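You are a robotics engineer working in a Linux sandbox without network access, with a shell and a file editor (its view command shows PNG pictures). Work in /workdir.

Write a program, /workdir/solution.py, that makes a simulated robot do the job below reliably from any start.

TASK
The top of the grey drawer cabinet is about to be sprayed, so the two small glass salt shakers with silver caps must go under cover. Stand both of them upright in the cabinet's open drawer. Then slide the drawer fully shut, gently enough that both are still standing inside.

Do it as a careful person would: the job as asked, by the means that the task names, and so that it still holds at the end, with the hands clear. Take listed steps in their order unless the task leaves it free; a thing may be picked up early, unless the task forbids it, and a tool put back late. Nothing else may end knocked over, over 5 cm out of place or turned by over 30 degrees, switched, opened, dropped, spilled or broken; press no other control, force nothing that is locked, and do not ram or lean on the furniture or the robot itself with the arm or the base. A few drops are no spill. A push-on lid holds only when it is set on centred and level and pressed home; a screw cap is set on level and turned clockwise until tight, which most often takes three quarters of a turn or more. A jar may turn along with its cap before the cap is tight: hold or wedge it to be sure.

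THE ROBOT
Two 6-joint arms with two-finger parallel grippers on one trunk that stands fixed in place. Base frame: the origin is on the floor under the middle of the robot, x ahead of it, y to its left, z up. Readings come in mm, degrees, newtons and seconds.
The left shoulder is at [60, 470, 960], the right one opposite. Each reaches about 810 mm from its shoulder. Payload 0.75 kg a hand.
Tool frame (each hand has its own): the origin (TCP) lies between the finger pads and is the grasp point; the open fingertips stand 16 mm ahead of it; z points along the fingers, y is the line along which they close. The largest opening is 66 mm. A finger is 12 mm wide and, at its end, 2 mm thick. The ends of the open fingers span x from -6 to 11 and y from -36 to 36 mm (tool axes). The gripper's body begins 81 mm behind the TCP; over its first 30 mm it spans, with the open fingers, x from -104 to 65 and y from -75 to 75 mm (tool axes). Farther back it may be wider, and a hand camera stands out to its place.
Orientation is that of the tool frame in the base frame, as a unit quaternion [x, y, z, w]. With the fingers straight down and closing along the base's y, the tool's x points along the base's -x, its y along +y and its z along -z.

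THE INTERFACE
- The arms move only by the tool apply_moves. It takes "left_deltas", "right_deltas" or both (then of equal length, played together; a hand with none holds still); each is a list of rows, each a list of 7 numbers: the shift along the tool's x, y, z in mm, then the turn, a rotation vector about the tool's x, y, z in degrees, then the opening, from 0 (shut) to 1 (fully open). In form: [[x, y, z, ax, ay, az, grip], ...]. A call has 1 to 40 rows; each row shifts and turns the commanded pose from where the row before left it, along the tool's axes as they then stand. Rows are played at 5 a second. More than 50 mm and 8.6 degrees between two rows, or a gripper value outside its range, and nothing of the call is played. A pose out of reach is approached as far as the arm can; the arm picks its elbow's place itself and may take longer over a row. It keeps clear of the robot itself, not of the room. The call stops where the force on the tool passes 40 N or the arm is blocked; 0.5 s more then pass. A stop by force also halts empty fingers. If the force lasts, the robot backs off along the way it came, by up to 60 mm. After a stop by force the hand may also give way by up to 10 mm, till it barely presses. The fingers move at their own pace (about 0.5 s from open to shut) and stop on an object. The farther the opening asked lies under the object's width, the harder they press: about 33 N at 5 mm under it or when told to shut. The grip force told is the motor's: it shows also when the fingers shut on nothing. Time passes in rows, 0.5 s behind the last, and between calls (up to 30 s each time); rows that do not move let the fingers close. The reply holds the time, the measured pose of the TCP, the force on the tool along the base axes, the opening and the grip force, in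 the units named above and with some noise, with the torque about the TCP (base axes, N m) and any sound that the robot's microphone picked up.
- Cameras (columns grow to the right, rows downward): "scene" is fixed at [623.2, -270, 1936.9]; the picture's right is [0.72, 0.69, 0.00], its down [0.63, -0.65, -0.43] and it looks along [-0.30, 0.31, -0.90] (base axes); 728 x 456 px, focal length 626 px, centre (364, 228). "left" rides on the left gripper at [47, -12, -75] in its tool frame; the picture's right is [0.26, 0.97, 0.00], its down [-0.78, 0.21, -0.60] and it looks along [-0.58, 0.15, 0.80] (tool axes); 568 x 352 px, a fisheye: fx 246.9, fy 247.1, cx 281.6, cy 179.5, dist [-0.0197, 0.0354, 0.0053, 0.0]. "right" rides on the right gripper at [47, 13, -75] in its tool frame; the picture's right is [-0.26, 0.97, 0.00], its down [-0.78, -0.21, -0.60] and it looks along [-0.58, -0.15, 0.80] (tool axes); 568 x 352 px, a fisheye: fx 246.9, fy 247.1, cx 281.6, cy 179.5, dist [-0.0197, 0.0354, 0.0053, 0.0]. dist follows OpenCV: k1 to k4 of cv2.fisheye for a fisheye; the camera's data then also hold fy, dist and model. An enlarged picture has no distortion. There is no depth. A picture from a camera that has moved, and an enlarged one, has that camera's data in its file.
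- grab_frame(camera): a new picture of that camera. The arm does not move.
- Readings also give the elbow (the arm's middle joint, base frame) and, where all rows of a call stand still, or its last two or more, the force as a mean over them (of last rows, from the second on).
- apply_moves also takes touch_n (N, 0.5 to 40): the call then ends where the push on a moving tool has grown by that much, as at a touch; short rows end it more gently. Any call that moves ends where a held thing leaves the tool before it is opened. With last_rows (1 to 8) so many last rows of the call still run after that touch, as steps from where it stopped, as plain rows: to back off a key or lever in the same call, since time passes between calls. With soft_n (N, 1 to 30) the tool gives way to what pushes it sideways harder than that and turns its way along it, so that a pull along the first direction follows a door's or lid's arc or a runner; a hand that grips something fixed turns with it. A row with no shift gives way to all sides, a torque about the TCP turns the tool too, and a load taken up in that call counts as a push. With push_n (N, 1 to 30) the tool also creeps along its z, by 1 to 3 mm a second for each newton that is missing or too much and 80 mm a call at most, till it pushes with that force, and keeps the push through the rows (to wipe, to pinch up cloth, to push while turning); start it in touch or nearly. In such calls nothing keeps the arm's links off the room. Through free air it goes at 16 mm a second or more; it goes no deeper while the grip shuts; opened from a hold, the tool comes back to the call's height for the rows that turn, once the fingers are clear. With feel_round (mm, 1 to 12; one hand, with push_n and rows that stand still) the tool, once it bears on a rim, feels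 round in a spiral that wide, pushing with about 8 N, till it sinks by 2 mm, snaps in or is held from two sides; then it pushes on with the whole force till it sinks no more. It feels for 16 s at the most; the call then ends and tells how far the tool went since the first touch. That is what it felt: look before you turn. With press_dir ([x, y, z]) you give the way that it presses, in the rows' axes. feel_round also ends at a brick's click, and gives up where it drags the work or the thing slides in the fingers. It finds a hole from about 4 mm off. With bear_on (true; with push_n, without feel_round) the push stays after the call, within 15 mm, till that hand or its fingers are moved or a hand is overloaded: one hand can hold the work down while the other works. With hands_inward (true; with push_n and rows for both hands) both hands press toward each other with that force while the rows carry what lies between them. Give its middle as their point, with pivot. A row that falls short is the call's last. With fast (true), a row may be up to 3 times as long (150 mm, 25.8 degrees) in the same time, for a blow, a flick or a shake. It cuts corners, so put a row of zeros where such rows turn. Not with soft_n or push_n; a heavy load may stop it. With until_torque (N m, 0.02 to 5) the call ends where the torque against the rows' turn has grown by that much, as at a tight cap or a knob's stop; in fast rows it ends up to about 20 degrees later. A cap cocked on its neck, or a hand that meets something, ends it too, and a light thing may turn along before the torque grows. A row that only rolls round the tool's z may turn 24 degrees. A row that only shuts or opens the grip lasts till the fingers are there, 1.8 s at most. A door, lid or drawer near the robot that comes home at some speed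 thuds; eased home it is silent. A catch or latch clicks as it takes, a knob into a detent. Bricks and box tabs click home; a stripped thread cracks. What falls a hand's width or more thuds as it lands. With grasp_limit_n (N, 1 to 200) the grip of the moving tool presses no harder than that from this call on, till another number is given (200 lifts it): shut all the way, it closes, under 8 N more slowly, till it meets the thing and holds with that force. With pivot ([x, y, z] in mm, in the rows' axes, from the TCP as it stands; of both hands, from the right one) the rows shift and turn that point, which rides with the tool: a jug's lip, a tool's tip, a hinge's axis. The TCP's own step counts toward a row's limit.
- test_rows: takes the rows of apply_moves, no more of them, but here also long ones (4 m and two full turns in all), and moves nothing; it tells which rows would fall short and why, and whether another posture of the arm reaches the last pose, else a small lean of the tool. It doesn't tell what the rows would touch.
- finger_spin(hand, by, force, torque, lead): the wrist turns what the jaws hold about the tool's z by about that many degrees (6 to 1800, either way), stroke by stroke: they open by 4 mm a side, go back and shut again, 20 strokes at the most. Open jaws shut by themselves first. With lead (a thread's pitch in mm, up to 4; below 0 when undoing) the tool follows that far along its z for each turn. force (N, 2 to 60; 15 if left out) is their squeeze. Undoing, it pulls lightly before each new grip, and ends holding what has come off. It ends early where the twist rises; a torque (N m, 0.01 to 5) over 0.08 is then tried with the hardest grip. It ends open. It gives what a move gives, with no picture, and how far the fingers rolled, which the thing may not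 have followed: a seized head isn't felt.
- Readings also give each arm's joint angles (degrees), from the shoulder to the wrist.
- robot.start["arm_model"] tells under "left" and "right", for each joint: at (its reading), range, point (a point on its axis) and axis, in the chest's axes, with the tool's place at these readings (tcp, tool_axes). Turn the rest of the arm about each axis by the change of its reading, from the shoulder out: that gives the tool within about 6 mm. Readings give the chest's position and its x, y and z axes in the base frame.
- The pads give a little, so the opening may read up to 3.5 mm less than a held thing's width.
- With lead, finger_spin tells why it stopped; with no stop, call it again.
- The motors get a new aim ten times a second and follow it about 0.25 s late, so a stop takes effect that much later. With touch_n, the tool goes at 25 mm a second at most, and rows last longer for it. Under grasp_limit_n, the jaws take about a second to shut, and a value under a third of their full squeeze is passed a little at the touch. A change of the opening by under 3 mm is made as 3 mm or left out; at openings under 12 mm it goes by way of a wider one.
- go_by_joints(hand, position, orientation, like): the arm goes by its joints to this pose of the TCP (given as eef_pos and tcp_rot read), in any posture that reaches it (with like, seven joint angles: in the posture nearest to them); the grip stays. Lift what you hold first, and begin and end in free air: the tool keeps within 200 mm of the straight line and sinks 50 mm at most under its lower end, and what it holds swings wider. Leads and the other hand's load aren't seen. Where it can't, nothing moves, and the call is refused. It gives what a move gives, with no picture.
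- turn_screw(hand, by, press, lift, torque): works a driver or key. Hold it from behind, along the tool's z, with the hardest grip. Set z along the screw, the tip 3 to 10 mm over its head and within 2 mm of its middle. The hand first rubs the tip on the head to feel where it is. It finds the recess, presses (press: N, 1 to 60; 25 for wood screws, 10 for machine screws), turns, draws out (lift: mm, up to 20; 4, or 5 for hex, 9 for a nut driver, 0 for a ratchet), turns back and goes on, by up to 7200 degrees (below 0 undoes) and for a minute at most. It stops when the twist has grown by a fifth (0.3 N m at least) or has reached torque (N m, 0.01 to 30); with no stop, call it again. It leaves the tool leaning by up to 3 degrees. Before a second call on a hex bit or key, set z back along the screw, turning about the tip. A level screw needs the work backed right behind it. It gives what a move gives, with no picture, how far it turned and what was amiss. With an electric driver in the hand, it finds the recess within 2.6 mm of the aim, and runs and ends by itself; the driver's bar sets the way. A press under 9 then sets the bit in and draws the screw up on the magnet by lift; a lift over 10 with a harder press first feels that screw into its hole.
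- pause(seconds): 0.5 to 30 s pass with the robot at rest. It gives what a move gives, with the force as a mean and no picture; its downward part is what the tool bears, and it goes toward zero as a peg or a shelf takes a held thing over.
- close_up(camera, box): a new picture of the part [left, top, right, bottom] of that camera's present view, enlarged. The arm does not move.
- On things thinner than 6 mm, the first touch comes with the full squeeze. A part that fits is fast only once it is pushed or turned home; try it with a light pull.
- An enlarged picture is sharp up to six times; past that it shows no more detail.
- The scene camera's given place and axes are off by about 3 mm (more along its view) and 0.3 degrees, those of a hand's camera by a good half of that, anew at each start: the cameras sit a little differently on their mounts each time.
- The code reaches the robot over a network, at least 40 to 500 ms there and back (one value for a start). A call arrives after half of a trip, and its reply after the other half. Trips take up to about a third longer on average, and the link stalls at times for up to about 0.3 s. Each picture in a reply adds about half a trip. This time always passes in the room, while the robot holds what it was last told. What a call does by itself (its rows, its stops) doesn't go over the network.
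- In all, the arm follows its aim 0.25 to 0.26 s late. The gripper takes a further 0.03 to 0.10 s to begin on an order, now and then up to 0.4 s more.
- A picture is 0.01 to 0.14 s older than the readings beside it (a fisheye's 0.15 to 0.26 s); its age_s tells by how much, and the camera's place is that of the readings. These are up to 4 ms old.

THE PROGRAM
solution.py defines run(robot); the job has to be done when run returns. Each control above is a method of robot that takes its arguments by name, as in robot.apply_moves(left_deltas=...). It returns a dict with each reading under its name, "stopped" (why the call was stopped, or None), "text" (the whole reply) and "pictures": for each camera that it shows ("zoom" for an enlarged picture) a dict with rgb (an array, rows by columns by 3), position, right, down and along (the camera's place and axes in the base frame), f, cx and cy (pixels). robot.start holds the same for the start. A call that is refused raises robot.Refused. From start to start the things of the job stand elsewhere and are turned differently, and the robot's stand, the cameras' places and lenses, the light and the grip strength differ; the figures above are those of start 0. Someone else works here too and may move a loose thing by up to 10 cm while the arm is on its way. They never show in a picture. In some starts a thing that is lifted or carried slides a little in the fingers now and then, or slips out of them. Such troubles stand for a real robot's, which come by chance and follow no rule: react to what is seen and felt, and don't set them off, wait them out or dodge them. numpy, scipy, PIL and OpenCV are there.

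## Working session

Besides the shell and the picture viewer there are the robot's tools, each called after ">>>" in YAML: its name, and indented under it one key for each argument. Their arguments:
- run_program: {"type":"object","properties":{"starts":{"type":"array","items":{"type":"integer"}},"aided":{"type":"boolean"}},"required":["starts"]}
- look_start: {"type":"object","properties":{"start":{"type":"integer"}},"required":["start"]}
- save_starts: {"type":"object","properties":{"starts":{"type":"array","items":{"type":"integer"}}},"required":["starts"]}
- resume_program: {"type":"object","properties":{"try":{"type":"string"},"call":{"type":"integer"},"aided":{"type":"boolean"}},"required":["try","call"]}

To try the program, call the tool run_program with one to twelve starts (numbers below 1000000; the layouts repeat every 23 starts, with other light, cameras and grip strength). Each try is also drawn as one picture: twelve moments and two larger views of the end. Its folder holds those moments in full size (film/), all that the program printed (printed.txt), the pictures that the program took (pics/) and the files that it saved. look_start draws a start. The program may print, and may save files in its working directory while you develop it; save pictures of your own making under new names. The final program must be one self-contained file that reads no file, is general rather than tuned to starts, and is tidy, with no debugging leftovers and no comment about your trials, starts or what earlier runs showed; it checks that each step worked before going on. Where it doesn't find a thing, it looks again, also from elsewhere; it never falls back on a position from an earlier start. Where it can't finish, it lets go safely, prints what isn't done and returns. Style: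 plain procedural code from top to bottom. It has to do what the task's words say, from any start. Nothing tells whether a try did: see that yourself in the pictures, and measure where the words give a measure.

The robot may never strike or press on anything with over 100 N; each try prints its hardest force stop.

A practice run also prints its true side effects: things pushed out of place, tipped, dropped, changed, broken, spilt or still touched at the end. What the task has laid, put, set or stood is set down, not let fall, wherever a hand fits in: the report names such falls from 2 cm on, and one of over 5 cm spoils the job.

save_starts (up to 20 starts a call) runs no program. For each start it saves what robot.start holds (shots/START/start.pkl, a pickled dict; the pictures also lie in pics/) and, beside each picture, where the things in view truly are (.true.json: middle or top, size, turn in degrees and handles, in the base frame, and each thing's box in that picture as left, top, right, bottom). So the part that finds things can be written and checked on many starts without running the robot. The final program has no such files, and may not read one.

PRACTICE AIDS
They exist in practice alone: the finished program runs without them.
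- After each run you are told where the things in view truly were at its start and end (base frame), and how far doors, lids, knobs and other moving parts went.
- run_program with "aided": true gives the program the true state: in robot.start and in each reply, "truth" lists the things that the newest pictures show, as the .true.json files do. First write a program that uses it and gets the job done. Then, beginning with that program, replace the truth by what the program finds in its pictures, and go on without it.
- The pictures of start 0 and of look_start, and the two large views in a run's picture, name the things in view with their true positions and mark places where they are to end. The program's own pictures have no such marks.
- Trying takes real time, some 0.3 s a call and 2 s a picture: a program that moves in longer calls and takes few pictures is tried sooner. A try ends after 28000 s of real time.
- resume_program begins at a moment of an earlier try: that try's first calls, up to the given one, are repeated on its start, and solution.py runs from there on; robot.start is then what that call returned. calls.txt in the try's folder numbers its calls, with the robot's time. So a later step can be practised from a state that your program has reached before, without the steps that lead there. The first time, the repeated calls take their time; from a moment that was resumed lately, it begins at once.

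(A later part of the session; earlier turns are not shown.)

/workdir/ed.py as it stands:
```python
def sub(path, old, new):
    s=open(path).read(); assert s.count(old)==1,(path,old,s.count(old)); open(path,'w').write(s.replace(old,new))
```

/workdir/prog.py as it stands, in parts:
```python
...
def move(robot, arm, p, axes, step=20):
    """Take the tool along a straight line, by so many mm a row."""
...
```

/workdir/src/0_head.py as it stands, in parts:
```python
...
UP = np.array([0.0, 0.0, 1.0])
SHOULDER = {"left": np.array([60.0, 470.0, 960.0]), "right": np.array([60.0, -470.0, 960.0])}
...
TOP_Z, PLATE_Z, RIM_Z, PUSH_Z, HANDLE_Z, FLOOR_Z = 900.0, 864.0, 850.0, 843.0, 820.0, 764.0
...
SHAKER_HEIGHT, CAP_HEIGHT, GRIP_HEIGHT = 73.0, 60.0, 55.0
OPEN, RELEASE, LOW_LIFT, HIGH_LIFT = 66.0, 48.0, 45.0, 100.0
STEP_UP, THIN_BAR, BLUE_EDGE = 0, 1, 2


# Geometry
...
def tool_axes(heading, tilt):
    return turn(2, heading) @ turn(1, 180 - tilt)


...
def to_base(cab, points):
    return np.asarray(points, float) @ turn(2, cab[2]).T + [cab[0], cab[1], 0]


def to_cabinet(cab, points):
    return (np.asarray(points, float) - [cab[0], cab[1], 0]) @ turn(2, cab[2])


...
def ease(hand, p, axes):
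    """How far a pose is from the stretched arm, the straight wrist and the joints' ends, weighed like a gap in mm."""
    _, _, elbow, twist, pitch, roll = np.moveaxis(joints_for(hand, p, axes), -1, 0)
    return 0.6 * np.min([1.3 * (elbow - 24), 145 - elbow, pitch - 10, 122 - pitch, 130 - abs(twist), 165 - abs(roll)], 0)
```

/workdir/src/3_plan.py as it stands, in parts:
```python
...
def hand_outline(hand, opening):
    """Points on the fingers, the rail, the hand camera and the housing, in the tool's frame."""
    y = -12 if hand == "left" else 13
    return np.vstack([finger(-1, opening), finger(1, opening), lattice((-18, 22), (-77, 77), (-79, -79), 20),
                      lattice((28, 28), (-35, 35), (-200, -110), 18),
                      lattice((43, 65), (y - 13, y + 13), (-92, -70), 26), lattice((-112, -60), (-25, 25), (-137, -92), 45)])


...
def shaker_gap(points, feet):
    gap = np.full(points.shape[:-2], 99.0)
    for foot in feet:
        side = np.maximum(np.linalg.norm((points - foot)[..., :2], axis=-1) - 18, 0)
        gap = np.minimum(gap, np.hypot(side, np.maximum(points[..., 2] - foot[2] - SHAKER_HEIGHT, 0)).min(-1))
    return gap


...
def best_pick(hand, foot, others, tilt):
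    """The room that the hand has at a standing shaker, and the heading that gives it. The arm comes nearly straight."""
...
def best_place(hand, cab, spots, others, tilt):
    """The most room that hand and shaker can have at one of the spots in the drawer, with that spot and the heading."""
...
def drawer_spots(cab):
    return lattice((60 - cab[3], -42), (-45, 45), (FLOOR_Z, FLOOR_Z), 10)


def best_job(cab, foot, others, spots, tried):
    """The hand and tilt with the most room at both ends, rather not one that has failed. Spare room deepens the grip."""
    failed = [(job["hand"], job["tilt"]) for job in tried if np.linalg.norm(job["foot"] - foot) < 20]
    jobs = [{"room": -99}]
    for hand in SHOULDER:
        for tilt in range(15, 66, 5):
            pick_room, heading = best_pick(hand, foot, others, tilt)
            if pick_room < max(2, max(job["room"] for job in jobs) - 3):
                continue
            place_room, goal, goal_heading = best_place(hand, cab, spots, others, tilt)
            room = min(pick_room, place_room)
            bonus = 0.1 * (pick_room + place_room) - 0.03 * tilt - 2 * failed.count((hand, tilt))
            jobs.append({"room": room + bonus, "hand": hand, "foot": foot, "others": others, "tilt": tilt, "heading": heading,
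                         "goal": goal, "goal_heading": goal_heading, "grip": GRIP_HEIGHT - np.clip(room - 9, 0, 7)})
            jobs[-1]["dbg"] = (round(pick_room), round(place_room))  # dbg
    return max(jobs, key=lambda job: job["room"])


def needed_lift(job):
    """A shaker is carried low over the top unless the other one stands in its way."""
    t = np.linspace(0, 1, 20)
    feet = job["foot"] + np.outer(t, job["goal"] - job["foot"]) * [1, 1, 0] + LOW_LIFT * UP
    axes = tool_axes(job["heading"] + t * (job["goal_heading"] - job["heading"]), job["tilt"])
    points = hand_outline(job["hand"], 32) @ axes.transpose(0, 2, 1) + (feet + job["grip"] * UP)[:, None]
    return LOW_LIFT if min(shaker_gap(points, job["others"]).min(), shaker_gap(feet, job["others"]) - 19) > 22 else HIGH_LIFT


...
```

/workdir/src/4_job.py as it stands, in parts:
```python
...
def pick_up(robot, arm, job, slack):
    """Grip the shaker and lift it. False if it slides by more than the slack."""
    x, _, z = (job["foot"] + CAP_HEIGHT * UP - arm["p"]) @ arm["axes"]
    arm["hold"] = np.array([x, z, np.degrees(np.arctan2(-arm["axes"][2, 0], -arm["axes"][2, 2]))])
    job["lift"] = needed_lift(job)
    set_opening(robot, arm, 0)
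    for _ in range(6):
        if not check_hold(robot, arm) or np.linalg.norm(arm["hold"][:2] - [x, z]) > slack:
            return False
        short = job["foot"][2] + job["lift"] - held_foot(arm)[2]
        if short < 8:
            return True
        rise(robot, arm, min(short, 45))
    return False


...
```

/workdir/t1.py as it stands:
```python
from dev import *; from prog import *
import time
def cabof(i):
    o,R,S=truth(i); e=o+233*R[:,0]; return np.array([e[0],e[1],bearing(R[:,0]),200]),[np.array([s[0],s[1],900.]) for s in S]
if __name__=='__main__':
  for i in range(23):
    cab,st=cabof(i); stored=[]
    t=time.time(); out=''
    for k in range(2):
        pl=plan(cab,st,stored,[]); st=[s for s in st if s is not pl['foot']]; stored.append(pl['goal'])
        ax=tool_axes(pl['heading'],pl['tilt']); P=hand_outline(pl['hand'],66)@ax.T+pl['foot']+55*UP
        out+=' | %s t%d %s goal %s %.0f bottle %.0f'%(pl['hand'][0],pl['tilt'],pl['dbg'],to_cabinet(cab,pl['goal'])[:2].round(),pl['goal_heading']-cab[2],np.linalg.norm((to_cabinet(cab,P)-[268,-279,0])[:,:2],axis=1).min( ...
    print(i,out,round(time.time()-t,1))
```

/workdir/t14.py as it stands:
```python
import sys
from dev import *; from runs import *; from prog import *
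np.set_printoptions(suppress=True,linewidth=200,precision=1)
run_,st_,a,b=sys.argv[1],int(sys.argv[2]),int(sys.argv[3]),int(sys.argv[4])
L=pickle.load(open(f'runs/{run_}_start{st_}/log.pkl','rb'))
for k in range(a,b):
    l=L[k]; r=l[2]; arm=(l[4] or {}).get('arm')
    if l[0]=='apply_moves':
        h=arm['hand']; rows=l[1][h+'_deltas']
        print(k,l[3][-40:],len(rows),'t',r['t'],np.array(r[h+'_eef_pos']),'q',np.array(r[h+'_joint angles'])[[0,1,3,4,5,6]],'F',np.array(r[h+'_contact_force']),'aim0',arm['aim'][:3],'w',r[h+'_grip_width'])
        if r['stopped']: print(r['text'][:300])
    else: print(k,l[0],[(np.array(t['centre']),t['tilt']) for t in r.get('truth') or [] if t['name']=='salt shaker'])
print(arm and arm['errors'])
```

```bash
cd /workdir && python an.py 016 2>&1 | cut -c1-200; grep -v "scene\|feel" runs/016_start13/dbg.txt | cut -c1-170 | sed -n 1,75p
```

```text
== 1
    15 FORCED tilt 65 5.306438419627314
    15 job left 65 (9, 6) [218.  73.] [-42.  45.] 50 45.0
   49 held z 838 err [-4.4 -8.8 -1.6] tilt 3
   58 held z 801 err [-3.9 -9.8 -1.3] tilt 3
    69 job left 35 (19, 13) [  22. -158.] [-52. -35.] -10 45.0
    84 slid [ 7.1 17.   0.1 -1.3] 968.0
   84 held z 938 err [ -7.3  -5.3 -15.8] tilt 0
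    93 job left 30 (16, 15) [  17. -151.] [-91. -45.] -90 45.0
   124 held z 839 err [-2.9 -1.  -0.8] tilt 2
   134 held z 800 err [-3.3 -1.3 -1.1] tilt 0
   end [(array([-92., -48., 800.]), 0), (array([-42.,  34., 800.]), 0)]
== 10
    15 FORCED tilt 65 5.261554806826909
    15 job left 65 (9, 6) [187.  17.] [-42.  45.] 50 45.0
   44 held z 837 err [-6.7 -4.3 -2.8] tilt 2
   51 held z 801 err [-6.7 -4.8 -2.3] tilt 2
    62 job left 35 (21, 14) [  53. -176.] [-90. -45.] -90 45.0
    70   there False
    78 job left 30 (16, 14) [  53. -176.] [-90. -45.] -90 45.0
    98 STOP 98 stow_both/stand_in_drawer/carry/settle/move/play/send stopped in row 5 (left hand): the held thing left the tool; the commanded pose is now the measured one
   102 MOVED to [  22. -140.] in stow_both/survey/measure_drawer hand dist 536 [array([  53., -175.]), array([188.,  18.])]
   106 job left 20 (16, 18) [  22. -141.] [-81.  -5.] 30 45.0
   136 held z 842 err [-7.5  0.5  1.1] tilt 1
   145 held z 800 err [-7.9  0.7  1.4] tilt 0
   end [(array([-87.,  -6., 800.]), 0), (array([-46.,  42., 800.]), 0)]
== 13
    15 FORCED tilt 65 5.22394845199716
    15 job left 65 (9, 6) [171. -20.] [-42.  45.] 50 45.0
   21 MOVED to [142. -81.] in stow_both/approach/hand_sees/hand_close_up hand dist 71 [array([  33., -211.]), array([171., -21.])]
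    33 FORCED tilt 65 5.224093063833653
    33 job left 65 (9, 6) [142. -80.] [-42.  45.] 50 45.0
   107 MOVED to [  28. -235.] in stow_both/survey/measure_drawer hand dist 131 [array([  33., -211.]), array([171., -21.]), array([142., -81.])]
   107 TILTED [-215250.  -14172.  -60002.] 94 stow_both/survey/measure_drawer
   108 TILTED [-215250.  -14172.  -60002.] 94 stow_both/survey/scene_sees/scene_close_up
   109 TILTED [-215250.  -14172.  -60002.] 94 stow_both/survey/scene_sees/scene_close_up
   110 TILTED [-215250.  -14172.  -60002.] 94 stow_both/survey/scene_sees/scene_close_up
   111 TILTED [-215250.  -14172.  -60002.] 94 stow_both/survey/scene_sees/scene_close_up
   115 TILTED [-215250.  -14172.  -60002.] 94 stow_both/survey/scene_sees/scene_close_up
   116 TILTED [-215250.  -14172.  -60002.] 94 stow_both/survey/scene_sees/scene_close_up
   117 TILTED [-215250.  -14172.  -60002.] 94 stow_both/survey/scene_sees/scene_close_up
   118 TILTED [-215250.  -14172.  -60002.] 94 stow_both/survey/scene_sees/scene_close_up
   121 TILTED [-215250.  -14172.  -60002.] 94 stow_both/survey/search_by_hand/hand_sees/hand_close_up
   122 TILTED [-215250.  -14172.  -60002.] 94 stow_both/survey/search_by_hand/hand_sees/hand_close_up
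   123 TILTED [-215250.  -14172.  -60002.] 94 stow_both/survey/search_by_hand/hand_sees/hand_close_up
   124 TILTED [-215250.  -14172.  -60002.] 94 stow_both/survey/search_by_hand/hand_sees/hand_close_up
   125 TILTED [-215250.  -14172.  -60002.] 94 stow_both/survey/search_by_hand/hand_sees/hand_close_up
   126 TILTED [-215250.  -14172.  -60002.] 94 stow_both/survey/search_by_hand/hand_sees/hand_close_up
   127 TILTED [-215250.  -14172.  -60002.] 94 stow_both/survey/search_by_hand/hand_sees/hand_close_up
   128 TILTED [-215250.  -14172.  -60002.] 94 stow_both/survey/search_by_hand/hand_sees/hand_close_up
   129 TILTED [-215250.  -14172.  -60002.] 94 stow_both/survey/search_by_hand/hand_sees/hand_close_up
   130 TILTED [-215250.  -14172.  -60002.] 94 stow_both/survey/search_by_hand/hand_sees/hand_close_up
   131 TILTED [-215250.  -14172.  -60002.] 94 stow_both/survey/search_by_hand/hand_sees/hand_close_up
   132 TILTED [-215250.  -14172.  -60002.] 94 stow_both/survey/search_by_hand/hand_sees/hand_close_up
   134 job left 35 (21, 23) [  30. -234.] [-62.  25.] 40 45.0
   136 STOP 136 stow_both/approach/reach_out/swing/play/send stopped in row 7 (left hand): the force on the tool passed its limit at 44 N (the readings are from after the stop); the commanded pose is 
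   142 TILTED [-215250.  -14172.  -60002.] 94 stow_both/survey/measure_drawer
   143 TILTED [-215250.  -14172.  -60002.] 94 stow_both/survey/scene_sees/scene_close_up
   144 TILTED [-215250.  -14172.  -60002.] 94 stow_both/survey/scene_sees/scene_close_up
   145 TILTED [-215250.  -14172.  -60002.] 94 stow_both/survey/scene_sees/scene_close_up
   146 TILTED [-215250.  -14172.  -60002.] 94 stow_both/survey/scene_sees/scene_close_up
   149 TILTED [-215250.  -14172.  -60002.] 94 stow_both/survey/scene_sees/scene_close_up
   150 TILTED [-215250.  -14172.  -60002.] 94 stow_both/survey/scene_sees/scene_close_up
   151 TILTED [-215250.  -14172.  -60002.] 94 stow_both/survey/scene_sees/scene_close_up
   152 TILTED [-215250.  -14172.  -60002.] 94 stow_both/survey/scene_sees/scene_close_up
   154 TILTED [-215250.  -14172.  -60002.] 94 stow_both/survey/search_by_hand/hand_sees/hand_close_up
   155 TILTED [-215250.  -14172.  -60002.] 94 stow_both/survey/search_by_hand/hand_sees/hand_close_up
   156 TILTED [-215250.  -14172.  -60002.] 94 stow_both/survey/search_by_hand/hand_sees/hand_close_up
   157 TILTED [-215250.  -14172.  -60002.] 94 stow_both/survey/search_by_hand/hand_sees/hand_close_up
   158 TILTED [-215250.  -14172.  -60002.] 94 stow_both/survey/search_by_hand/hand_sees/hand_close_up
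   159 TILTED [-215250.  -14172.  -60002.] 94 stow_both/survey/search_by_hand/hand_sees/hand_close_up
   160 TILTED [-215250.  -14172.  -60002.] 94 stow_both/survey/search_by_hand/hand_sees/hand_close_up
   161 TILTED [-215250.  -14172.  -60002.] 94 stow_both/survey/search_by_hand/hand_sees/hand_close_up
   162 TILTED [-215250.  -14172.  -60002.] 94 stow_both/survey/search_by_hand/hand_sees/hand_close_up
   163 TILTED [-215250.  -14172.  -60002.] 94 stow_both/survey/search_by_hand/hand_sees/hand_close_up
   164 TILTED [-215250.  -14172.  -60002.] 94 stow_both/survey/search_by_hand/hand_sees/hand_close_up
   165 TILTED [-215250.  -14172.  -60002.] 94 stow_both/survey/search_by_hand/hand_sees/hand_close_up
   166 TILTED [-215250.  -14172.  -60002.] 94 stow_both/survey/search_by_hand/hand_sees/hand_close_up
   167 TILTED [-215250.  -14172.  -60002.] 94 stow_both/survey/search_by_hand/hand_sees/hand_close_up
   168 TILTED [-215250.  -14172.  -60002.] 94 stow_both/survey/search_by_hand/hand_sees/hand_close_up
   169 TILTED [-215250.  -14172.  -60002.] 94 stow_both/survey/search_by_hand/hand_sees/hand_close_up
   170 TILTED [-215250.  -14172.  -60002.] 94 stow_both/survey/search_by_hand/hand_sees/hand_close_up
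   171 job left 35 (21, 23) [  30. -234.] [-62.  25.] 40 45.0
   176 TILTED [-215250.  -14172.  -60002.] 94 stow_both/approach/hand_sees/hand_close_up
   181 TILTED [-215250.  -14172.  -60002.] 94 stow_both/approach/hand_sees/hand_close_up
   184 TILTED [-215250.  -14172.  -60002.] 94 stow_both/approach/hand_sees/hand_close_up
   187 TILTED [-215250.  -14172.  -60002.] 94 stow_both/approach/hand_sees/hand_close_up
   189 TILTED [-215250.  -14172.  -60002.] 94 stow_both/pick_up/check_hold/hand_close_up
   191 TILTED [-215250.  -14172.  -60002.] 94 stow_both/pick_up/check_hold/hand_close_up
   193 TILTED [-215250.  -14172.  -60002.] 94 stow_both/pick_up/check_hold/hand_close_up
   194 TILTED [-215250.  -14172.  -60002.] 94 stow_both/stand_in_drawer/carry/check_hold/hand_close_up
   196 TILTED [-215250.  -14172.  -60002.] 94 stow_both/stand_in_drawer/carry/check_hold/hand_close_up
   201 TILTED [-215250.  -14172.  -60002.] 94 stow_both/stand_in_drawer/add_view
   202 TILTED [-215250.  -14172.  -60002.] 94 stow_both/stand_in_drawer/carry/check_hold/hand_close_up
   205 TILTED [-215250.  -14172.  -60002.] 94 stow_both/stand_in_drawer/add_view
   206 TILTED [-215250.  -14172.  -60002.] 94 stow_both/stand_in_drawer/carry/check_hold/hand_close_up
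   209 TILTED [-215250.  -14172.  -60002.] 94 stow_both/stand_in_drawer/carry/check_hold/hand_close_up
   209 held z 842 err [-2.3 -4.4  1.5] tilt 1
   219 TILTED [-215250.  -14172.  -60002.] 94 stow_both/stand_in_drawer/check_hold/hand_close_up
   219 held z 800 err [-2.  -4.6  2.9] tilt 0
   225 TILTED [-215250.  -14172.  -60002.] 94 stow_both/survey/measure_drawer
   226 TILTED [-215250.  -14172.  -60002.] 94 stow_both/survey/scene_sees/scene_close_up
   227 TILTED [-215250.  -14172.  -60002.] 94 stow_both/survey/scene_sees/scene_close_up
   228 TILTED [-215250.  -14172.  -60002.] 94 stow_both/survey/scene_sees/scene_close_up
   229 TILTED [-215250.  -14172.  -60002.] 94 stow_both/survey/scene_sees/scene_close_up
   232 TILTED [-215250.  -14172.  -60002.] 94 stow_both/survey/scene_sees/scene_close_up
   233 TILTED [-215250.  -14172.  -60002.] 94 stow_both/survey/scene_sees/scene_close_up
   234 TILTED [-215250.  -14172.  -60002.] 94 stow_both/survey/scene_sees/scene_close_up
   235 TILTED [-215250.  -14172.  -60002.] 94 stow_both/survey/scene_sees/scene_close_up
   237 TILTED [-215250.  -14172.  -60002.] 94 stow_both/survey/search_by_hand/hand_sees/hand_close_up
   238 TILTED [-215250.  -14172.  -60002.] 94 stow_both/survey/search_by_hand/hand_sees/hand_close_up
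   239 TILTED [-215250.  -14172.  -60002.] 94 stow_both/survey/search_by_hand/hand_sees/hand_close_up
   240 TILTED [-215250.  -14172.  -60002.] 94 stow_both/survey/search_by_hand/hand_sees/hand_close_up
   241 TILTED [-215250.  -14172.  -60002.] 94 stow_both/survey/search_by_hand/hand_sees/hand_close_up
   242 TILTED [-215250.  -14172.  -60002.] 94 stow_both/survey/search_by_hand/hand_sees/hand_close_up
   243 TILTED [-215250.  -14172.  -60002.] 94 stow_both/survey/search_by_hand/hand_sees/hand_close_up
   244 TILTED [-215250.  -14172.  -60002.] 94 stow_both/survey/search_by_hand/hand_sees/hand_close_up
   245 TILTED [-215250.  -14172.  -60002.] 94 stow_both/survey/search_by_hand/hand_sees/hand_close_up
   246 TILTED [-215250.  -14172.  -60002.] 94 stow_both/survey/search_by_hand/hand_sees/hand_close_up
   247 TILTED [-215250.  -14172.  -60002.] 94 stow_both/survey/search_by_hand/hand_sees/hand_close_up
   248 TILTED [-215250.  -14172.  -60002.] 94 stow_both/survey/search_by_hand/hand_sees/hand_close_up
   249 TILTED [-215250.  -14172.  -60002.] 94 stow_both/survey/search_by_hand/hand_sees/hand_close_up
   250 TILTED [-215250.  -14172.  -60002.] 94 stow_both/survey/search_by_hand/hand_sees/hand_close_up
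   251 TILTED [-215250.  -14172.  -60002.] 94 stow_both/survey/search_by_hand/hand_sees/hand_close_up
   252 TILTED [-215250.  -14172.  -60002.] 94 stow_both/survey/search_by_hand/hand_sees/hand_close_up
   253 TILTED [-215250.  -14172.  -60002.] 94 stow_both/survey/search_by_hand/hand_sees/hand_close_up
   254 TILTED [-215250.  -14172.  -60002.] 94 stow_both/survey/search_by_hand/hand_sees/hand_close_up
   255 Not done: the two shakers are not both standing in the drawer, so it was left open.
   end [(array([-62.,  21., 800.]), 0), (array([-215250.,  -14172.,  -60002.]), 94)]
== 21
    15 FORCED tilt 65 5.285743120108484
    15 job left 65 (9, 6) [179.  59.] [-42.  45.] 50 45.0
   46 held z 842 err [-6.3 -3.1  1.6] tilt 1
   57 held z 800 err [-7.1 -2.7  1.4] tilt 0
    68 job left 15 (22, 23) [ 22. -48.] [-91.  -5.] 40 45.0
   97 held z 839 err [-6.8 -0.5 -1.1] tilt 1
   105 held z 800 err [-6.6 -0.9 -1.9] tilt 1
   end [(array([-96.,  -6., 800.]), 0), (array([-48.,  43., 800.]), 0)]
  3 cabinet 0.56 [466.8 248.5   0.1 200.5]
  9 calibrated left 3 0.23 [ 1.3  0.2  0.5  0.3  0.7  3.7 -1.9 -2.5 -0.7]
 11   drawer 200.0 0.56 0.56
 15 FORCED tilt 65 5.22394845199716
 15 job left 65 (9, 6) [171. -20.] [-42.  45.] 50 45.0
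 19   hand 25 [(0.45, [5.7, 11.8, -2.1])]
 21   hand 15 [(0.3, [8.1, -7.9, -7.4])]
 22   there True
 25   hand 10 [(0.24, [1.9, -12.8, -3.4])]
 29   drawer 200.0 0.56 0.56
 33 FORCED tilt 65 5.224093063833653
 33 job left 65 (9, 6) [142. -80.] [-42.  45.] 50 45.0
 37   hand 25 [(0.4, [7.4, 10.5, -1.7]), (0.21, [-22.8, -1.6, 7.1])]
 40   hand 15 [(0.36, [-0.6, 1.8, -0.7])]
 43   hand 10 [(0.42, [0.3, 0.1, 0.4])]
 48   hand 10 [(0.3, [-1.5, 0.6, -0.4])]
 48   at grasp 1.3
 50   hold 0.21 [ 0.1  1.2  3.7 -1.7] 0.21 [-0.8  2.5  3.1 -1.6] 29.1
 52   hold 0.2 [ 0.3  1.   4.7 -2. ] 0.2 [ 0.1  1.4  5.2 -1.9] 29.1
 54   hold 0.2 [ 0.1  0.9  4.8 -2. ] 0.21 [ 0.   0.9  5.2 -2. ] 29.1
 55   hold 0.19 [ 0.2  0.2  4.9 -2.2] 0.19 [ 0.1  0.2  4.9 -2.2] 29.1
 63   hold 0.2 [-0.9 -1.2  2.4 -2.1] 0.21 [36.8 12.8  6.2  1.7] 29.7
 70   hold 0.24 [-0.9  0.2  3.5 -1.5] 0.25 [-1.1  0.6  4.5 -1.4] 30.0
107   drawer 201.0 0.43 0.44
121   hand 85 []
122   hand 85 [(0.13, [-82.7, 4.7, -0.5])]
123   hand 85 [(0.06, [-86.2, -15.8, 3.3])]
124   hand 85 []
125   hand 85 []
126   hand 85 []
127   hand 85 []
128   hand 85 []
129   hand 85 []
130   hand 85 []
131   hand 85 [(0.14, [-58.0, -31.0, 12.0]), (0.13, [-82.3, 14.7, 1.0])]
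132   hand 85 [(0.09, [-69.6, 38.8, -1.7]), (0.08, [-59.2, -55.5, -1.5]), (0.07, [-43.8, 59.3, 6.5])]
134 job left 35 (21, 23) [  30. -234.] [-62.  25.] 40 45.0
136 STOP 136 stow_both/approach/reach_out/swing/play/send stopped in row 7 (left hand): the force on the tool passed its limit at 44 N (the readings are from after the st
142   drawer 200.0 0.56 0.56
154   hand 85 [(0.19, [49.4, 1.2, 1.2]), (0.17, [7.2, 83.1, -1.3]), (0.15, [28.0, 23.6, 1.8])]
155   hand 85 [(0.25, [-34.4, 27.3, -0.0]), (0.19, [23.8, 12.5, 4.0])]
156   hand 12 [(0.16, [-4.8, -11.7, -0.8])]
157   hand 85 [(0.16, [67.5, -48.5, 0.8]), (0.15, [58.8, 1.2, 4.1])]
158   hand 85 [(0.21, [65.5, 22.5, 4.7]), (0.18, [34.1, 13.9, 2.7])]
159   hand 85 [(0.18, [64.6, 35.4, -0.3]), (0.16, [35.3, 36.6, -0.1]), (0.15, [-28.8, -64.0, 0.2])]
160   hand 85 [(0.16, [34.5, 64.7, 0.7])]
161   hand 85 [(0.29, [-7.2, -35.0, -4.2]), (0.27, [-15.0, 19.7, -0.9])]
162   hand 12 [(0.22, [11.1, 8.2, -2.1])]
163   hand 12 [(0.27, [11.0, -1.8, -2.9])]
164   hand 85 [(0.24, [-20.6, -62.1, 1.5]), (0.23, [-27.0, 17.1, 4.2]), (0.17, [-51.3, -68.1, 1.1])]
165   hand 12 [(0.23, [-11.0, 6.2, 2.9])]
166   hand 12 [(0.23, [-11.5, -2.0, 3.0])]
167   hand 85 [(0.21, [9.2, 36.8, 6.3]), (0.2, [-58.6, 22.0, 5.7])]
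168   hand 85 [(0.21, [18.5, -81.9, 3.9]), (0.15, [-62.8, 37.3, -1.3])]
169   hand 85 [(0.15, [-34.6, 67.6, 16.1]), (0.14, [-1.6, 68.1, -3.1])]
170   hand 85 [(0.12, [15.8, 69.3, 4.1]), (0.11, [-34.1, 67.9, 0.6])]
171 job left 35 (21, 23) [  30. -234.] [-62.  25.] 40 45.0
176   hand 25 [(0.41, [9.0, 5.7, -1.9])]
181   hand 15 [(0.41, [-0.8, 1.0, 0.4])]
184   hand 10 [(0.52, [0.5, -0.9, -1.0])]
187   hand 10 [(0.38, [-0.0, 0.8, 0.6])]
187   at grasp 1.3
189   hold 0.26 [-0.4  0.1  2.4 -2.6] 0.26 [-0.3  0.   2.4 -2.6] 32.2
191   hold 0.26 [ 0.8 -2.7 -0.1 -2.8] 0.26 [ 0.8 -2.7 -0.1 -2.7] 32.2
193   hold 0.26 [ 0.9 -1.5 -0.  -2.8] 0.26 [ 0.9 -1.5 -0.  -2.8] 32.2
194   hold 0.27 [ 0.2 -1.1 -0.  -2.9] 0.27 [ 0.2 -1.1 -0.  -2.9] 32.2
196   hold 0.31 [ 0.2  1.8  2.5 -2.3] 0.31 [ 0.2  1.8  2.4 -2.3] 31.9
202   hold 0.3 [-0.1  1.2  2.5 -1.8] 0.3 [-0.   1.1  2.4 -1.8] 31.9
206   hold 0.24 [ 1.  -1.   0.9 -1.9] 0.24 [ 1.  -1.   0.9 -1.9] 31.9
209   hold 0.25 [-0.1  0.9  2.2 -2.1] 0.25 [-0.1  0.9  2.2 -2.2] 31.9
218   stood at [-59.7  27.  760.6] True
219   hold 0.31 [-0.8  0.3  3.8 -2.4] 0.3 [-1.2  0.9  3.6 -2.2] 31.9
225   drawer 200.0 0.56 0.56
237   hand 85 [(0.15, [-78.5, 20.5, 9.8]), (0.12, [-25.6, 79.2, 0.9]), (0.11, [63.2, 18.9, 3.0])]
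238   hand 85 [(0.23, [-24.6, 22.7, -2.2]), (0.21, [64.5, -8.4, 3.0])]
```

View /workdir/runs/016_start13/film.png

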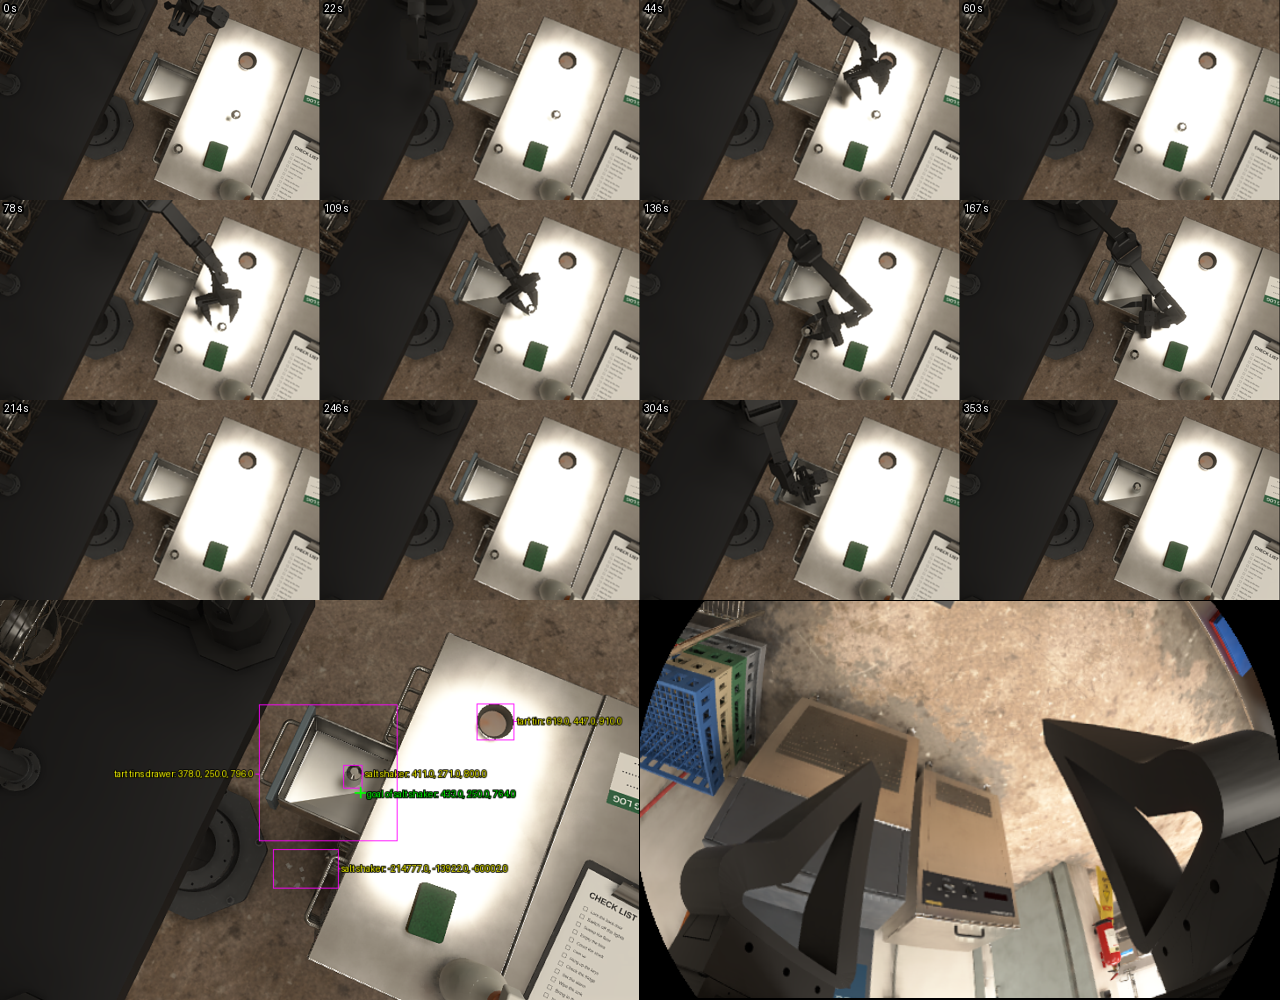

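```bash
cd /workdir && python t14.py 016 13 53 107 | grep -v "^left\|^right\|^t:" | cut -c1-175 | awk 'NR<24 || NR>46'
```

```text
53 /rise/move_away/<genexpr>/move/play/send 3 t 90.9 [ 591.5  184.9 1005.4] q [ 18.3  23.   91.1  80.6  31.8 -91.9] F [18.4 -7.9 -5.1] aim0 [-18.2  34.6  79.1] w 29.1
54 close_up [(array([506.,  39., 936.]), 0), (array([589., 183., 981.]), 1)]
55 close_up [(array([506.,  39., 936.]), 0), (array([589., 183., 981.]), 1)]
56 nd_in_drawer/carry/settle/move/play/send 27 t 94.0 [ 550.8  208.7 1006. ] q [  27.4   11.2  109.1  158.1    5.1 -154.7] F [15.2 -8.4 -5.6] aim0 [-18.1  32.4  79.9] w 29.1
57 nd_in_drawer/carry/settle/move/play/send 30 t 95.1 [ 547.9  205.8 1004.7] q [  27.6   11.1  109.1  151.3    4.9 -147.8] F [ 13.4 -10.2  -3.2] aim0 [-53.   27.1  91. ] w 29.
58 nd_in_drawer/carry/settle/move/play/send 29 t 101.8 [ 549.6  207.  1007.1] q [  27.1   11.   108.9  142.4    5.4 -139.6] F [14.9 -7.5 -6. ] aim0 [-54.3  28.6  89.8] w 29.1
59 nd_in_drawer/carry/settle/move/play/send 30 t 108.6 [ 548.8  206.4 1005.7] q [  27.3   11.1  109.1  148.     5.5 -144.9] F [15.1 -7.6 -5.5] aim0 [-54.3  28.6  89.8] w 29.4
60 nd_in_drawer/carry/settle/move/play/send 30 t 115.4 [ 548.6  207.2 1007.6] q [  27.    10.9  109.1  140.2    5.6 -137.4] F [15.7 -7.4 -5.7] aim0 [-54.3  28.6  89.8] w 29.7
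61 nd_in_drawer/carry/settle/move/play/send 30 t 122.2 [ 548.   206.8 1008.3] q [  27.1   10.7  109.1  141.4    5.3 -138.6] F [14.7 -7.8 -4.9] aim0 [-54.3  28.6  89.8] w 29.7
62 _back/move_away/<genexpr>/move/play/send 2 t 123.2 [ 547.8  206.8 1008.3] q [  27.2   10.7  109.1  141.7    5.3 -138.8] F [14.7 -6.4 -4.2] aim0 [-54.3  28.6  89.8] w 29.7
63 close_up [(array([506.,  39., 936.]), 0), (array([550., 202., 988.]), 1)]
64 oth/put_back/carry/settle/move/play/send 16 t 127.0 [ 503.    42.4 1016. ] q [ 27.1  62.5  16.2  63.9  94.6 -73.9] F [-13.9   7.   -0.6] aim0 [-54.3  28.6  89.8] w 30.0
65 oth/put_back/carry/settle/move/play/send 23 t 127.7 [ 494.1   44.1 1008.3] q [ 27.4  64.   14.7  64.4  97.5 -73.7] F [-9.1  4.8 -1.1] aim0 [-18.8  40.5  71.3] w 30.0
66 oth/put_back/carry/settle/move/play/send 25 t 128.6 [ 489.3   46.  1011.2] q [ 27.4  64.3  13.4  64.8  99.1 -74.6] F [ 3.8 -2.6 -1.6] aim0 [-17.2  36.8  73.2] w 30.0
67 oth/put_back/carry/settle/move/play/send 25 t 129.4 [ 482.8   48.  1003.5] q [ 27.6  65.6  12.5  65.2 101.3 -74.3] F [ 2.1 -0.9 -2.3] aim0 [-17.2  35.5  75.1] w 30.0
68 oth/put_back/carry/settle/move/play/send 26 t 130.2 [ 475.6   51.8 1004.2] q [ 27.7  64.3  15.1  65.5 102.8 -77.2] F [ 8.2 -5.8 -3.9] aim0 [-17.2  35.5  75.1] w 30.0
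69 oth/put_back/carry/settle/move/play/send 26 t 131.0 [ 470.5   55.1 1010.8] q [ 27.7  63.8  14.9  65.8 104.5 -76.5] F [-7.3  3.8 -1.2] aim0 [-20.5  35.5  75.1] w 30.0
70 close_up [(array([501.,  15., 936.]), 0), (array([466.,  61., 987.]), 4)]
71 oth/put_back/carry/settle/move/play/send 39 t 132.3 [ 465.    58.2 1010.5] q [ 27.8  63.   16.5  65.6 105.8 -78.2] F [-10.5   6.3  -3.1] aim0 [-17.5  35.5  75.1] w 30.0
72 oth/put_back/carry/settle/move/play/send 40 t 133.3 [ 458.1   63.1 1001. ] q [ 27.9  63.6  17.6  66.1 108.1 -79.9] F [17.4 -7.4 -4.4] aim0 [-17.5  37.5  77. ] w 30.0
73 oth/put_back/carry/settle/move/play/send 40 t 134.1 [ 454.5   65.4 1017. ] q [ 27.9  63.5  14.2  66.6 109.8 -78.3] F [-3.   1.7  0.6] aim0 [-17.5  37.5  77. ] w 30.0
74 oth/put_back/carry/settle/move/play/send 2 t 135.1 [ 457.4   62.5 1007. ] q [ 27.9  62.6  18.1  66.1 107.8 -79.7] F [-8.3  4.2 -4.1] aim0 [-17.5  37.5  77. ] w 30.0
75 oth/put_back/carry/settle/move/play/send 40 t 135.9 [ 450.9   69.  1016.2] q [ 27.9  64.   13.5  67.  111.4 -78.5] F [-0.6 -1.  -1.3] aim0 [-17.5  37.5  77. ] w 30.0
99 stow_both/put_back/feel_along/creep/send 2 t 159.5 [445.   76.7 950.2] q [ 27.5  57.4  39.7  61.9 104.  -95.6] F [ 33.5 -17.   -3.2] aim0 [-17.5  41.5  79.8] w 30.0
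100 stow_both/put_back/feel_along/creep/send 2 t 160.4 [444.4  76.7 947.8] q [ 27.5  57.2  40.4  61.8 103.7 -96.1] F [ 33.  -16.3  -3.7] aim0 [-17.5  41.7  79.9] w 30.0
101 stow_both/put_back/feel_along/creep/send 2 t 161.4 [444.9  77.3 947.1] q [ 27.5  57.2  40.6  61.7 103.7 -96.3] F [ 33.  -16.7  -2.3] aim0 [-17.5  42.   80. ] w 30.0
102 stow_both/put_back/feel_along/creep/send 2 t 162.4 [445.   77.4 947.1] q [ 27.4  57.2  40.6  61.7 103.6 -96.5] F [ 21.4 -10.8  -2.3] aim0 [-17.5  42.2  80.1] w 30.0
103 stow_both/put_back/feel_along/creep/send 2 t 163.4 [445.6  77.2 946.8] q [ 27.4  57.2  40.6  61.6 103.4 -96.9] F [ 25.7 -12.7  -1. ] aim0 [-17.5  42.5  80.2] w 30.0
104 stow_both/withdraw/set_opening/send 4 t 165.0 [444.2  77.7 942.6] q [ 27.4  56.9  42.1  61.6 102.8 -97.8] F [17.7 -9.5 -3.8] aim0 [-17.5  42.7  80.3] w 47.9
105 hdraw/move_away/<genexpr>/move/play/send 20 t 166.3 [416.5 113.7 965.8] q [ 28.4  63.3  25.2  60.7 124.6 -98. ] F [ 5.7 -5.1 -0.9] aim0 [-17.5  42.7  80.3] w 47.9
106 /withdraw/park/<genexpr>/swing/play/send 32 t 167.2 [410.9 124.5 932.5] q [  28.5   63.9   30.9   56.3  124.8 -102.1] F [ 20.5 -13.5  -6. ] aim0 [-17.5  74.1   0.7] w 47.9
[ 1.3  0.2  0.5  0.3  0.7  3.7 -1.9 -2.5 -0.7]
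```

```bash
cd /workdir && python - <<'E'
from ed import sub
s=open('src/3_plan.py').read()
i=s.index('def best_job('); 
s=s[:i]+'''def carry_way(cab, job):
    """Feet and headings on a way that stays over the top until it is in line with the spot in the drawer."""
    a, b, _ = to_cabinet(cab, job["goal"])
    corner, end = to_base(cab, [(35, b, TOP_Z), (a, b, TOP_Z)])
    feet = np.vstack([np.linspace(job["foot"], corner, CORNER, endpoint=False), np.linspace(corner, end, CORNER)])
    gone = np.cumsum(np.linalg.norm(np.diff(feet, axis=0, prepend=feet[:1]), axis=1))
    return feet, job["heading"] + (job["goal_heading"] - job["heading"]) * gone / gone[-1]


def carry_room(cab, job):
    """The arm's ease on the way to the drawer, and the gap to the other shaker if the way is taken low."""
    feet, headings = carry_way(cab, job)
    places, axes = feet + (LOW_LIFT + job["grip"]) * UP, tool_axes(headings, job["tilt"])
    points = hand_outline(job["hand"], 32) @ axes.transpose(0, 2, 1) + places[:, None]
    gap = min(shaker_gap(points, job["others"]).min(), shaker_gap(feet + LOW_LIFT * UP, job["others"]) - 19)
    return ease(job["hand"], places[3:], axes[3:]).min(), gap


def best_job(cab, foot, others, spots, tried):
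    """The hand and tilt with the most room, rather not a pair that has failed here. Spare room deepens the grip."""
    failed = [(job["hand"], job["tilt"]) for job in tried if np.linalg.norm(job["foot"] - foot) < 20]
    jobs = [{"room": -99}]
    for hand in SHOULDER:
        for tilt in range(15, 66, 5):
            pick_room, heading = best_pick(hand, foot, others, tilt)
            if pick_room < max(2, max(job["room"] for job in jobs) - 3):
                continue
            place_room, goal, goal_heading = best_place(hand, cab, spots, others, tilt)
            job = {"hand": hand, "foot": foot, "others": others, "tilt": tilt, "heading": heading, "goal": goal,
                   "goal_heading": goal_heading, "grip": GRIP_HEIGHT - np.clip(min(pick_room, place_room) - 9, 0, 7)}
            way_room, gap = carry_room(cab, job)
            bonus = 0.1 * (pick_room + place_room) - 0.03 * tilt - 2 * failed.count((hand, tilt))
            room = min(pick_room, place_room, 2 * way_room) + bonus
            jobs.append({**job, "room": room, "lift": LOW_LIFT if gap > 22 else HIGH_LIFT})
            jobs[-1]["dbg"] = (round(pick_room), round(place_room), round(way_room))  # dbg
    return max(jobs, key=lambda job: job["room"])


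def plan(cab, standing, stored, tried):
    """The next move. The first of two shakers goes into a far corner, chosen so that both have room and go low."""
    spots = drawer_spots(cab)
    if len(standing) == 1:
        return best_job(cab, standing[0], stored, spots, tried)
    choices = []
    for first, second in (standing, standing[::-1]):
        for side in (-1, 1):
            job = best_job(cab, first, [second], spots[(spots[:, 0] > -65) & (side * spots[:, 1] > 25)], tried)
            later = best_job(cab, second, [job["goal"]], spots, tried)["room"] if job["room"] > 0 else -99
            low = min(job["room"], later) > 6 and job["lift"] == LOW_LIFT
            choices.append((min(job["room"], later) + 0.2 * (job["room"] + later) + 20 * low, job))
    return max(choices, key=lambda choice: choice[0])[1]
'''
open('src/3_plan.py','w').write(s)
sub('src/0_head.py','STEP_UP, THIN_BAR, BLUE_EDGE = 0, 1, 2\n','STEP_UP, THIN_BAR, BLUE_EDGE = 0, 1, 2\nCORNER = 12\n')
sub('src/4_job.py','''    job["lift"] = needed_lift(job)
''','')
sub('src/4_job.py','needed_lift(job)','job["lift"]')
for f in ('t1.py','t16.py'):
    s=open(f).read().replace('needed_lift(pl)',"pl['lift']"); open(f,'w').write(s)
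E
./build.sh; (python t1.py > /tmp/a & python t16.py 2 > /tmp/b; wait; cat /tmp/a /tmp/b)
```

```text
0  | l t40 (17, 15, 21) goal [-42. -35.] -10 bottle 264 L45 | l t50 (10, 13, 15) goal [-52.  45.] 30 bottle 215 L45 8.9
1  | l t45 (15, 22, 14) goal [-52.  35.] 30 bottle 320 L45 | l t35 (19, 13, 20) goal [-91. -45.] -90 bottle 230 L45 6.2
2  | l t30 (21, 21, 24) goal [-52.  35.] 40 bottle 260 L45 | l t35 (14, 13, 19) goal [-91. -45.] -90 bottle 212 L45 4.1
3  | l t15 (22, 14, 13) goal [-62. -35.] -40 bottle 301 L45 | l t40 (17, 12, 19) goal [-52.  35.] 10 bottle 261 L45 3.8
4  | r t40 (13, 15, 17) goal [-42.  35.] 10 bottle 129 L45 | r t25 (22, 21, 21) goal [-81. -25.] -40 bottle 216 L45 4.3
5  | r t25 (19, 18, 24) goal [-62.  35.] 40 bottle 228 L45 | r t15 (22, 17, 19) goal [-91. -25.] -30 bottle 166 L45 3.1
6  | l t35 (15, 23, 20) goal [-62.  35.] 50 bottle 211 L45 | l t30 (13, 15, 17) goal [-91. -45.] -90 bottle 183 L45 5.3
7  | r t25 (22, 18, 27) goal [-62.  35.] 40 bottle 281 L45 | r t15 (22, 17, 19) goal [-91. -25.] -30 bottle 165 L45 3.3
8  | l t30 (21, 21, 24) goal [-52.  35.] 40 bottle 314 L45 | l t20 (22, 18, 24) goal [-101.  -45.] -90 bottle 249 L45 3.9
9  | l t25 (22, 19, 26) goal [-62.  35.] 40 bottle 294 L45 | l t35 (13, 13, 18) goal [-91. -45.] -90 bottle 211 L45 3.7
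10  | l t40 (18, 23, 22) goal [-52.  35.] 40 bottle 263 L45 | l t35 (19, 13, 22) goal [-91. -45.] -90 bottle 194 L45 4.9
11  | l t40 (19, 15, 17) goal [-42. -35.] -10 bottle 270 L45 | l t40 (17, 17, 18) goal [-62.  35.] 30 bottle 276 L45 4.9
12  | r t25 (19, 18, 24) goal [-62.  35.] 40 bottle 264 L45 | r t15 (22, 17, 19) goal [-91. -25.] -30 bottle 153 L45 3.3
13  | l t35 (21, 23, 22) goal [-62.  35.] 50 bottle 231 L45 | l t30 (21, 15, 25) goal [-91. -45.] -90 bottle 188 L45 5.7
14  | l t40 (17, 22, 20) goal [-52.  35.] 40 bottle 301 L45 | r t65 (9, 1, 4) goal [-91.   5.] 90 bottle 154 L45 5.7
15  | r t25 (21, 18, 25) goal [-62.  35.] 40 bottle 288 L45 | r t15 (22, 17, 19) goal [-91. -25.] -30 bottle 150 L45 3.3
16  | l t20 (20, 14, 16) goal [-52. -35.] -30 bottle 261 L45 | l t40 (15, 14, 18) goal [-52.  35.] 10 bottle 222 L45 5.5
17  | r t25 (22, 18, 28) goal [-62.  35.] 40 bottle 251 L45 | r t15 (22, 17, 19) goal [-91. -25.] -30 bottle 186 L45 4.1
18  | r t25 (20, 18, 24) goal [-62.  35.] 40 bottle 279 L45 | r t15 (22, 17, 19) goal [-91. -25.] -30 bottle 158 L45 3.4
19  | l t30 (20, 21, 23) goal [-52.  35.] 40 bottle 256 L45 | l t15 (20, 21, 20) goal [-101.  -15.] 80 bottle 212 L45 3.6
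20  | r t25 (21, 18, 25) goal [-62.  35.] 40 bottle 267 L45 | r t25 (22, 16, 16) goal [-81. -35.] -30 bottle 318 L45 4.0
21  | l t35 (21, 23, 23) goal [-62.  35.] 50 bottle 308 L45 | l t15 (22, 20, 22) goal [-101.  -45.] -90 bottle 251 L45 3.6
22  | r t25 (19, 18, 30) goal [-62.  35.] 40 bottle 229 L45 | r t15 (22, 17, 19) goal [-91. -25.] -30 bottle 169 L45 3.7
0 0  | l t20 (22, 17, 8) at [45. 29.] 571 goal [-62. -35.] -40 bottle 302 L45 | l t50 (10, 9, 15) at [  53. -172.] 714 goal [-62.  45.] 30 bottle 215 L45
2 0  | l t60 (8, 13, 4) at [246. -58.] 736 goal [-42.  45.] 50 bottle 186 L100 | l t20 (20, 22, 23) at [ 85. -20.] 576 goal [-81.  -5.] 30 bottle 240 L45
3 1  | l t15 (22, 14, 13) at [55. 45.] 542 goal [-62. -35.] -40 bottle 301 L45 | NONE 3 [(array([241., -52.]), [752, 867])]
4 0  | r t30 (20, 21, 21) at [ 60. -89.] 550 goal [-62. -35.] -40 bottle 220 L45 | r t50 (7, 7, 15) at [ 262. -115.] 721 goal [-52.  25.] 0 bottle 78 L45
6 1  | l t35 (15, 23, 20) at [  87. -100.] 622 goal [-62.  35.] 50 bottle 211 L45 | l t50 (11, 7, 10) at [ 103. -215.] 707 goal [-52. -25.] 0 bottle 153 L45
9 0  | l t55 (8, 16, 10) at [242. -54.] 731 goal [-42.  35.] 30 bottle 188 L100 | l t15 (22, 23, 26) at [28. -9.] 521 goal [-91.  -5.] 40 bottle 273 L45
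14 0  | l t55 (10, 17, 12) at [233.  35.] 727 goal [-42.  35.] 30 bottle 279 L45 | NONE 1 [(array([  81., -225.]), [773, 603])]
14 1  | l t40 (17, 22, 20) at [167.  43.] 665 goal [-52.  35.] 40 bottle 301 L45 | l t55 (8, 7, 6) at [  63. -186.] 731 goal [-52. -35.] -20 bottle 198 L45
2 46
```

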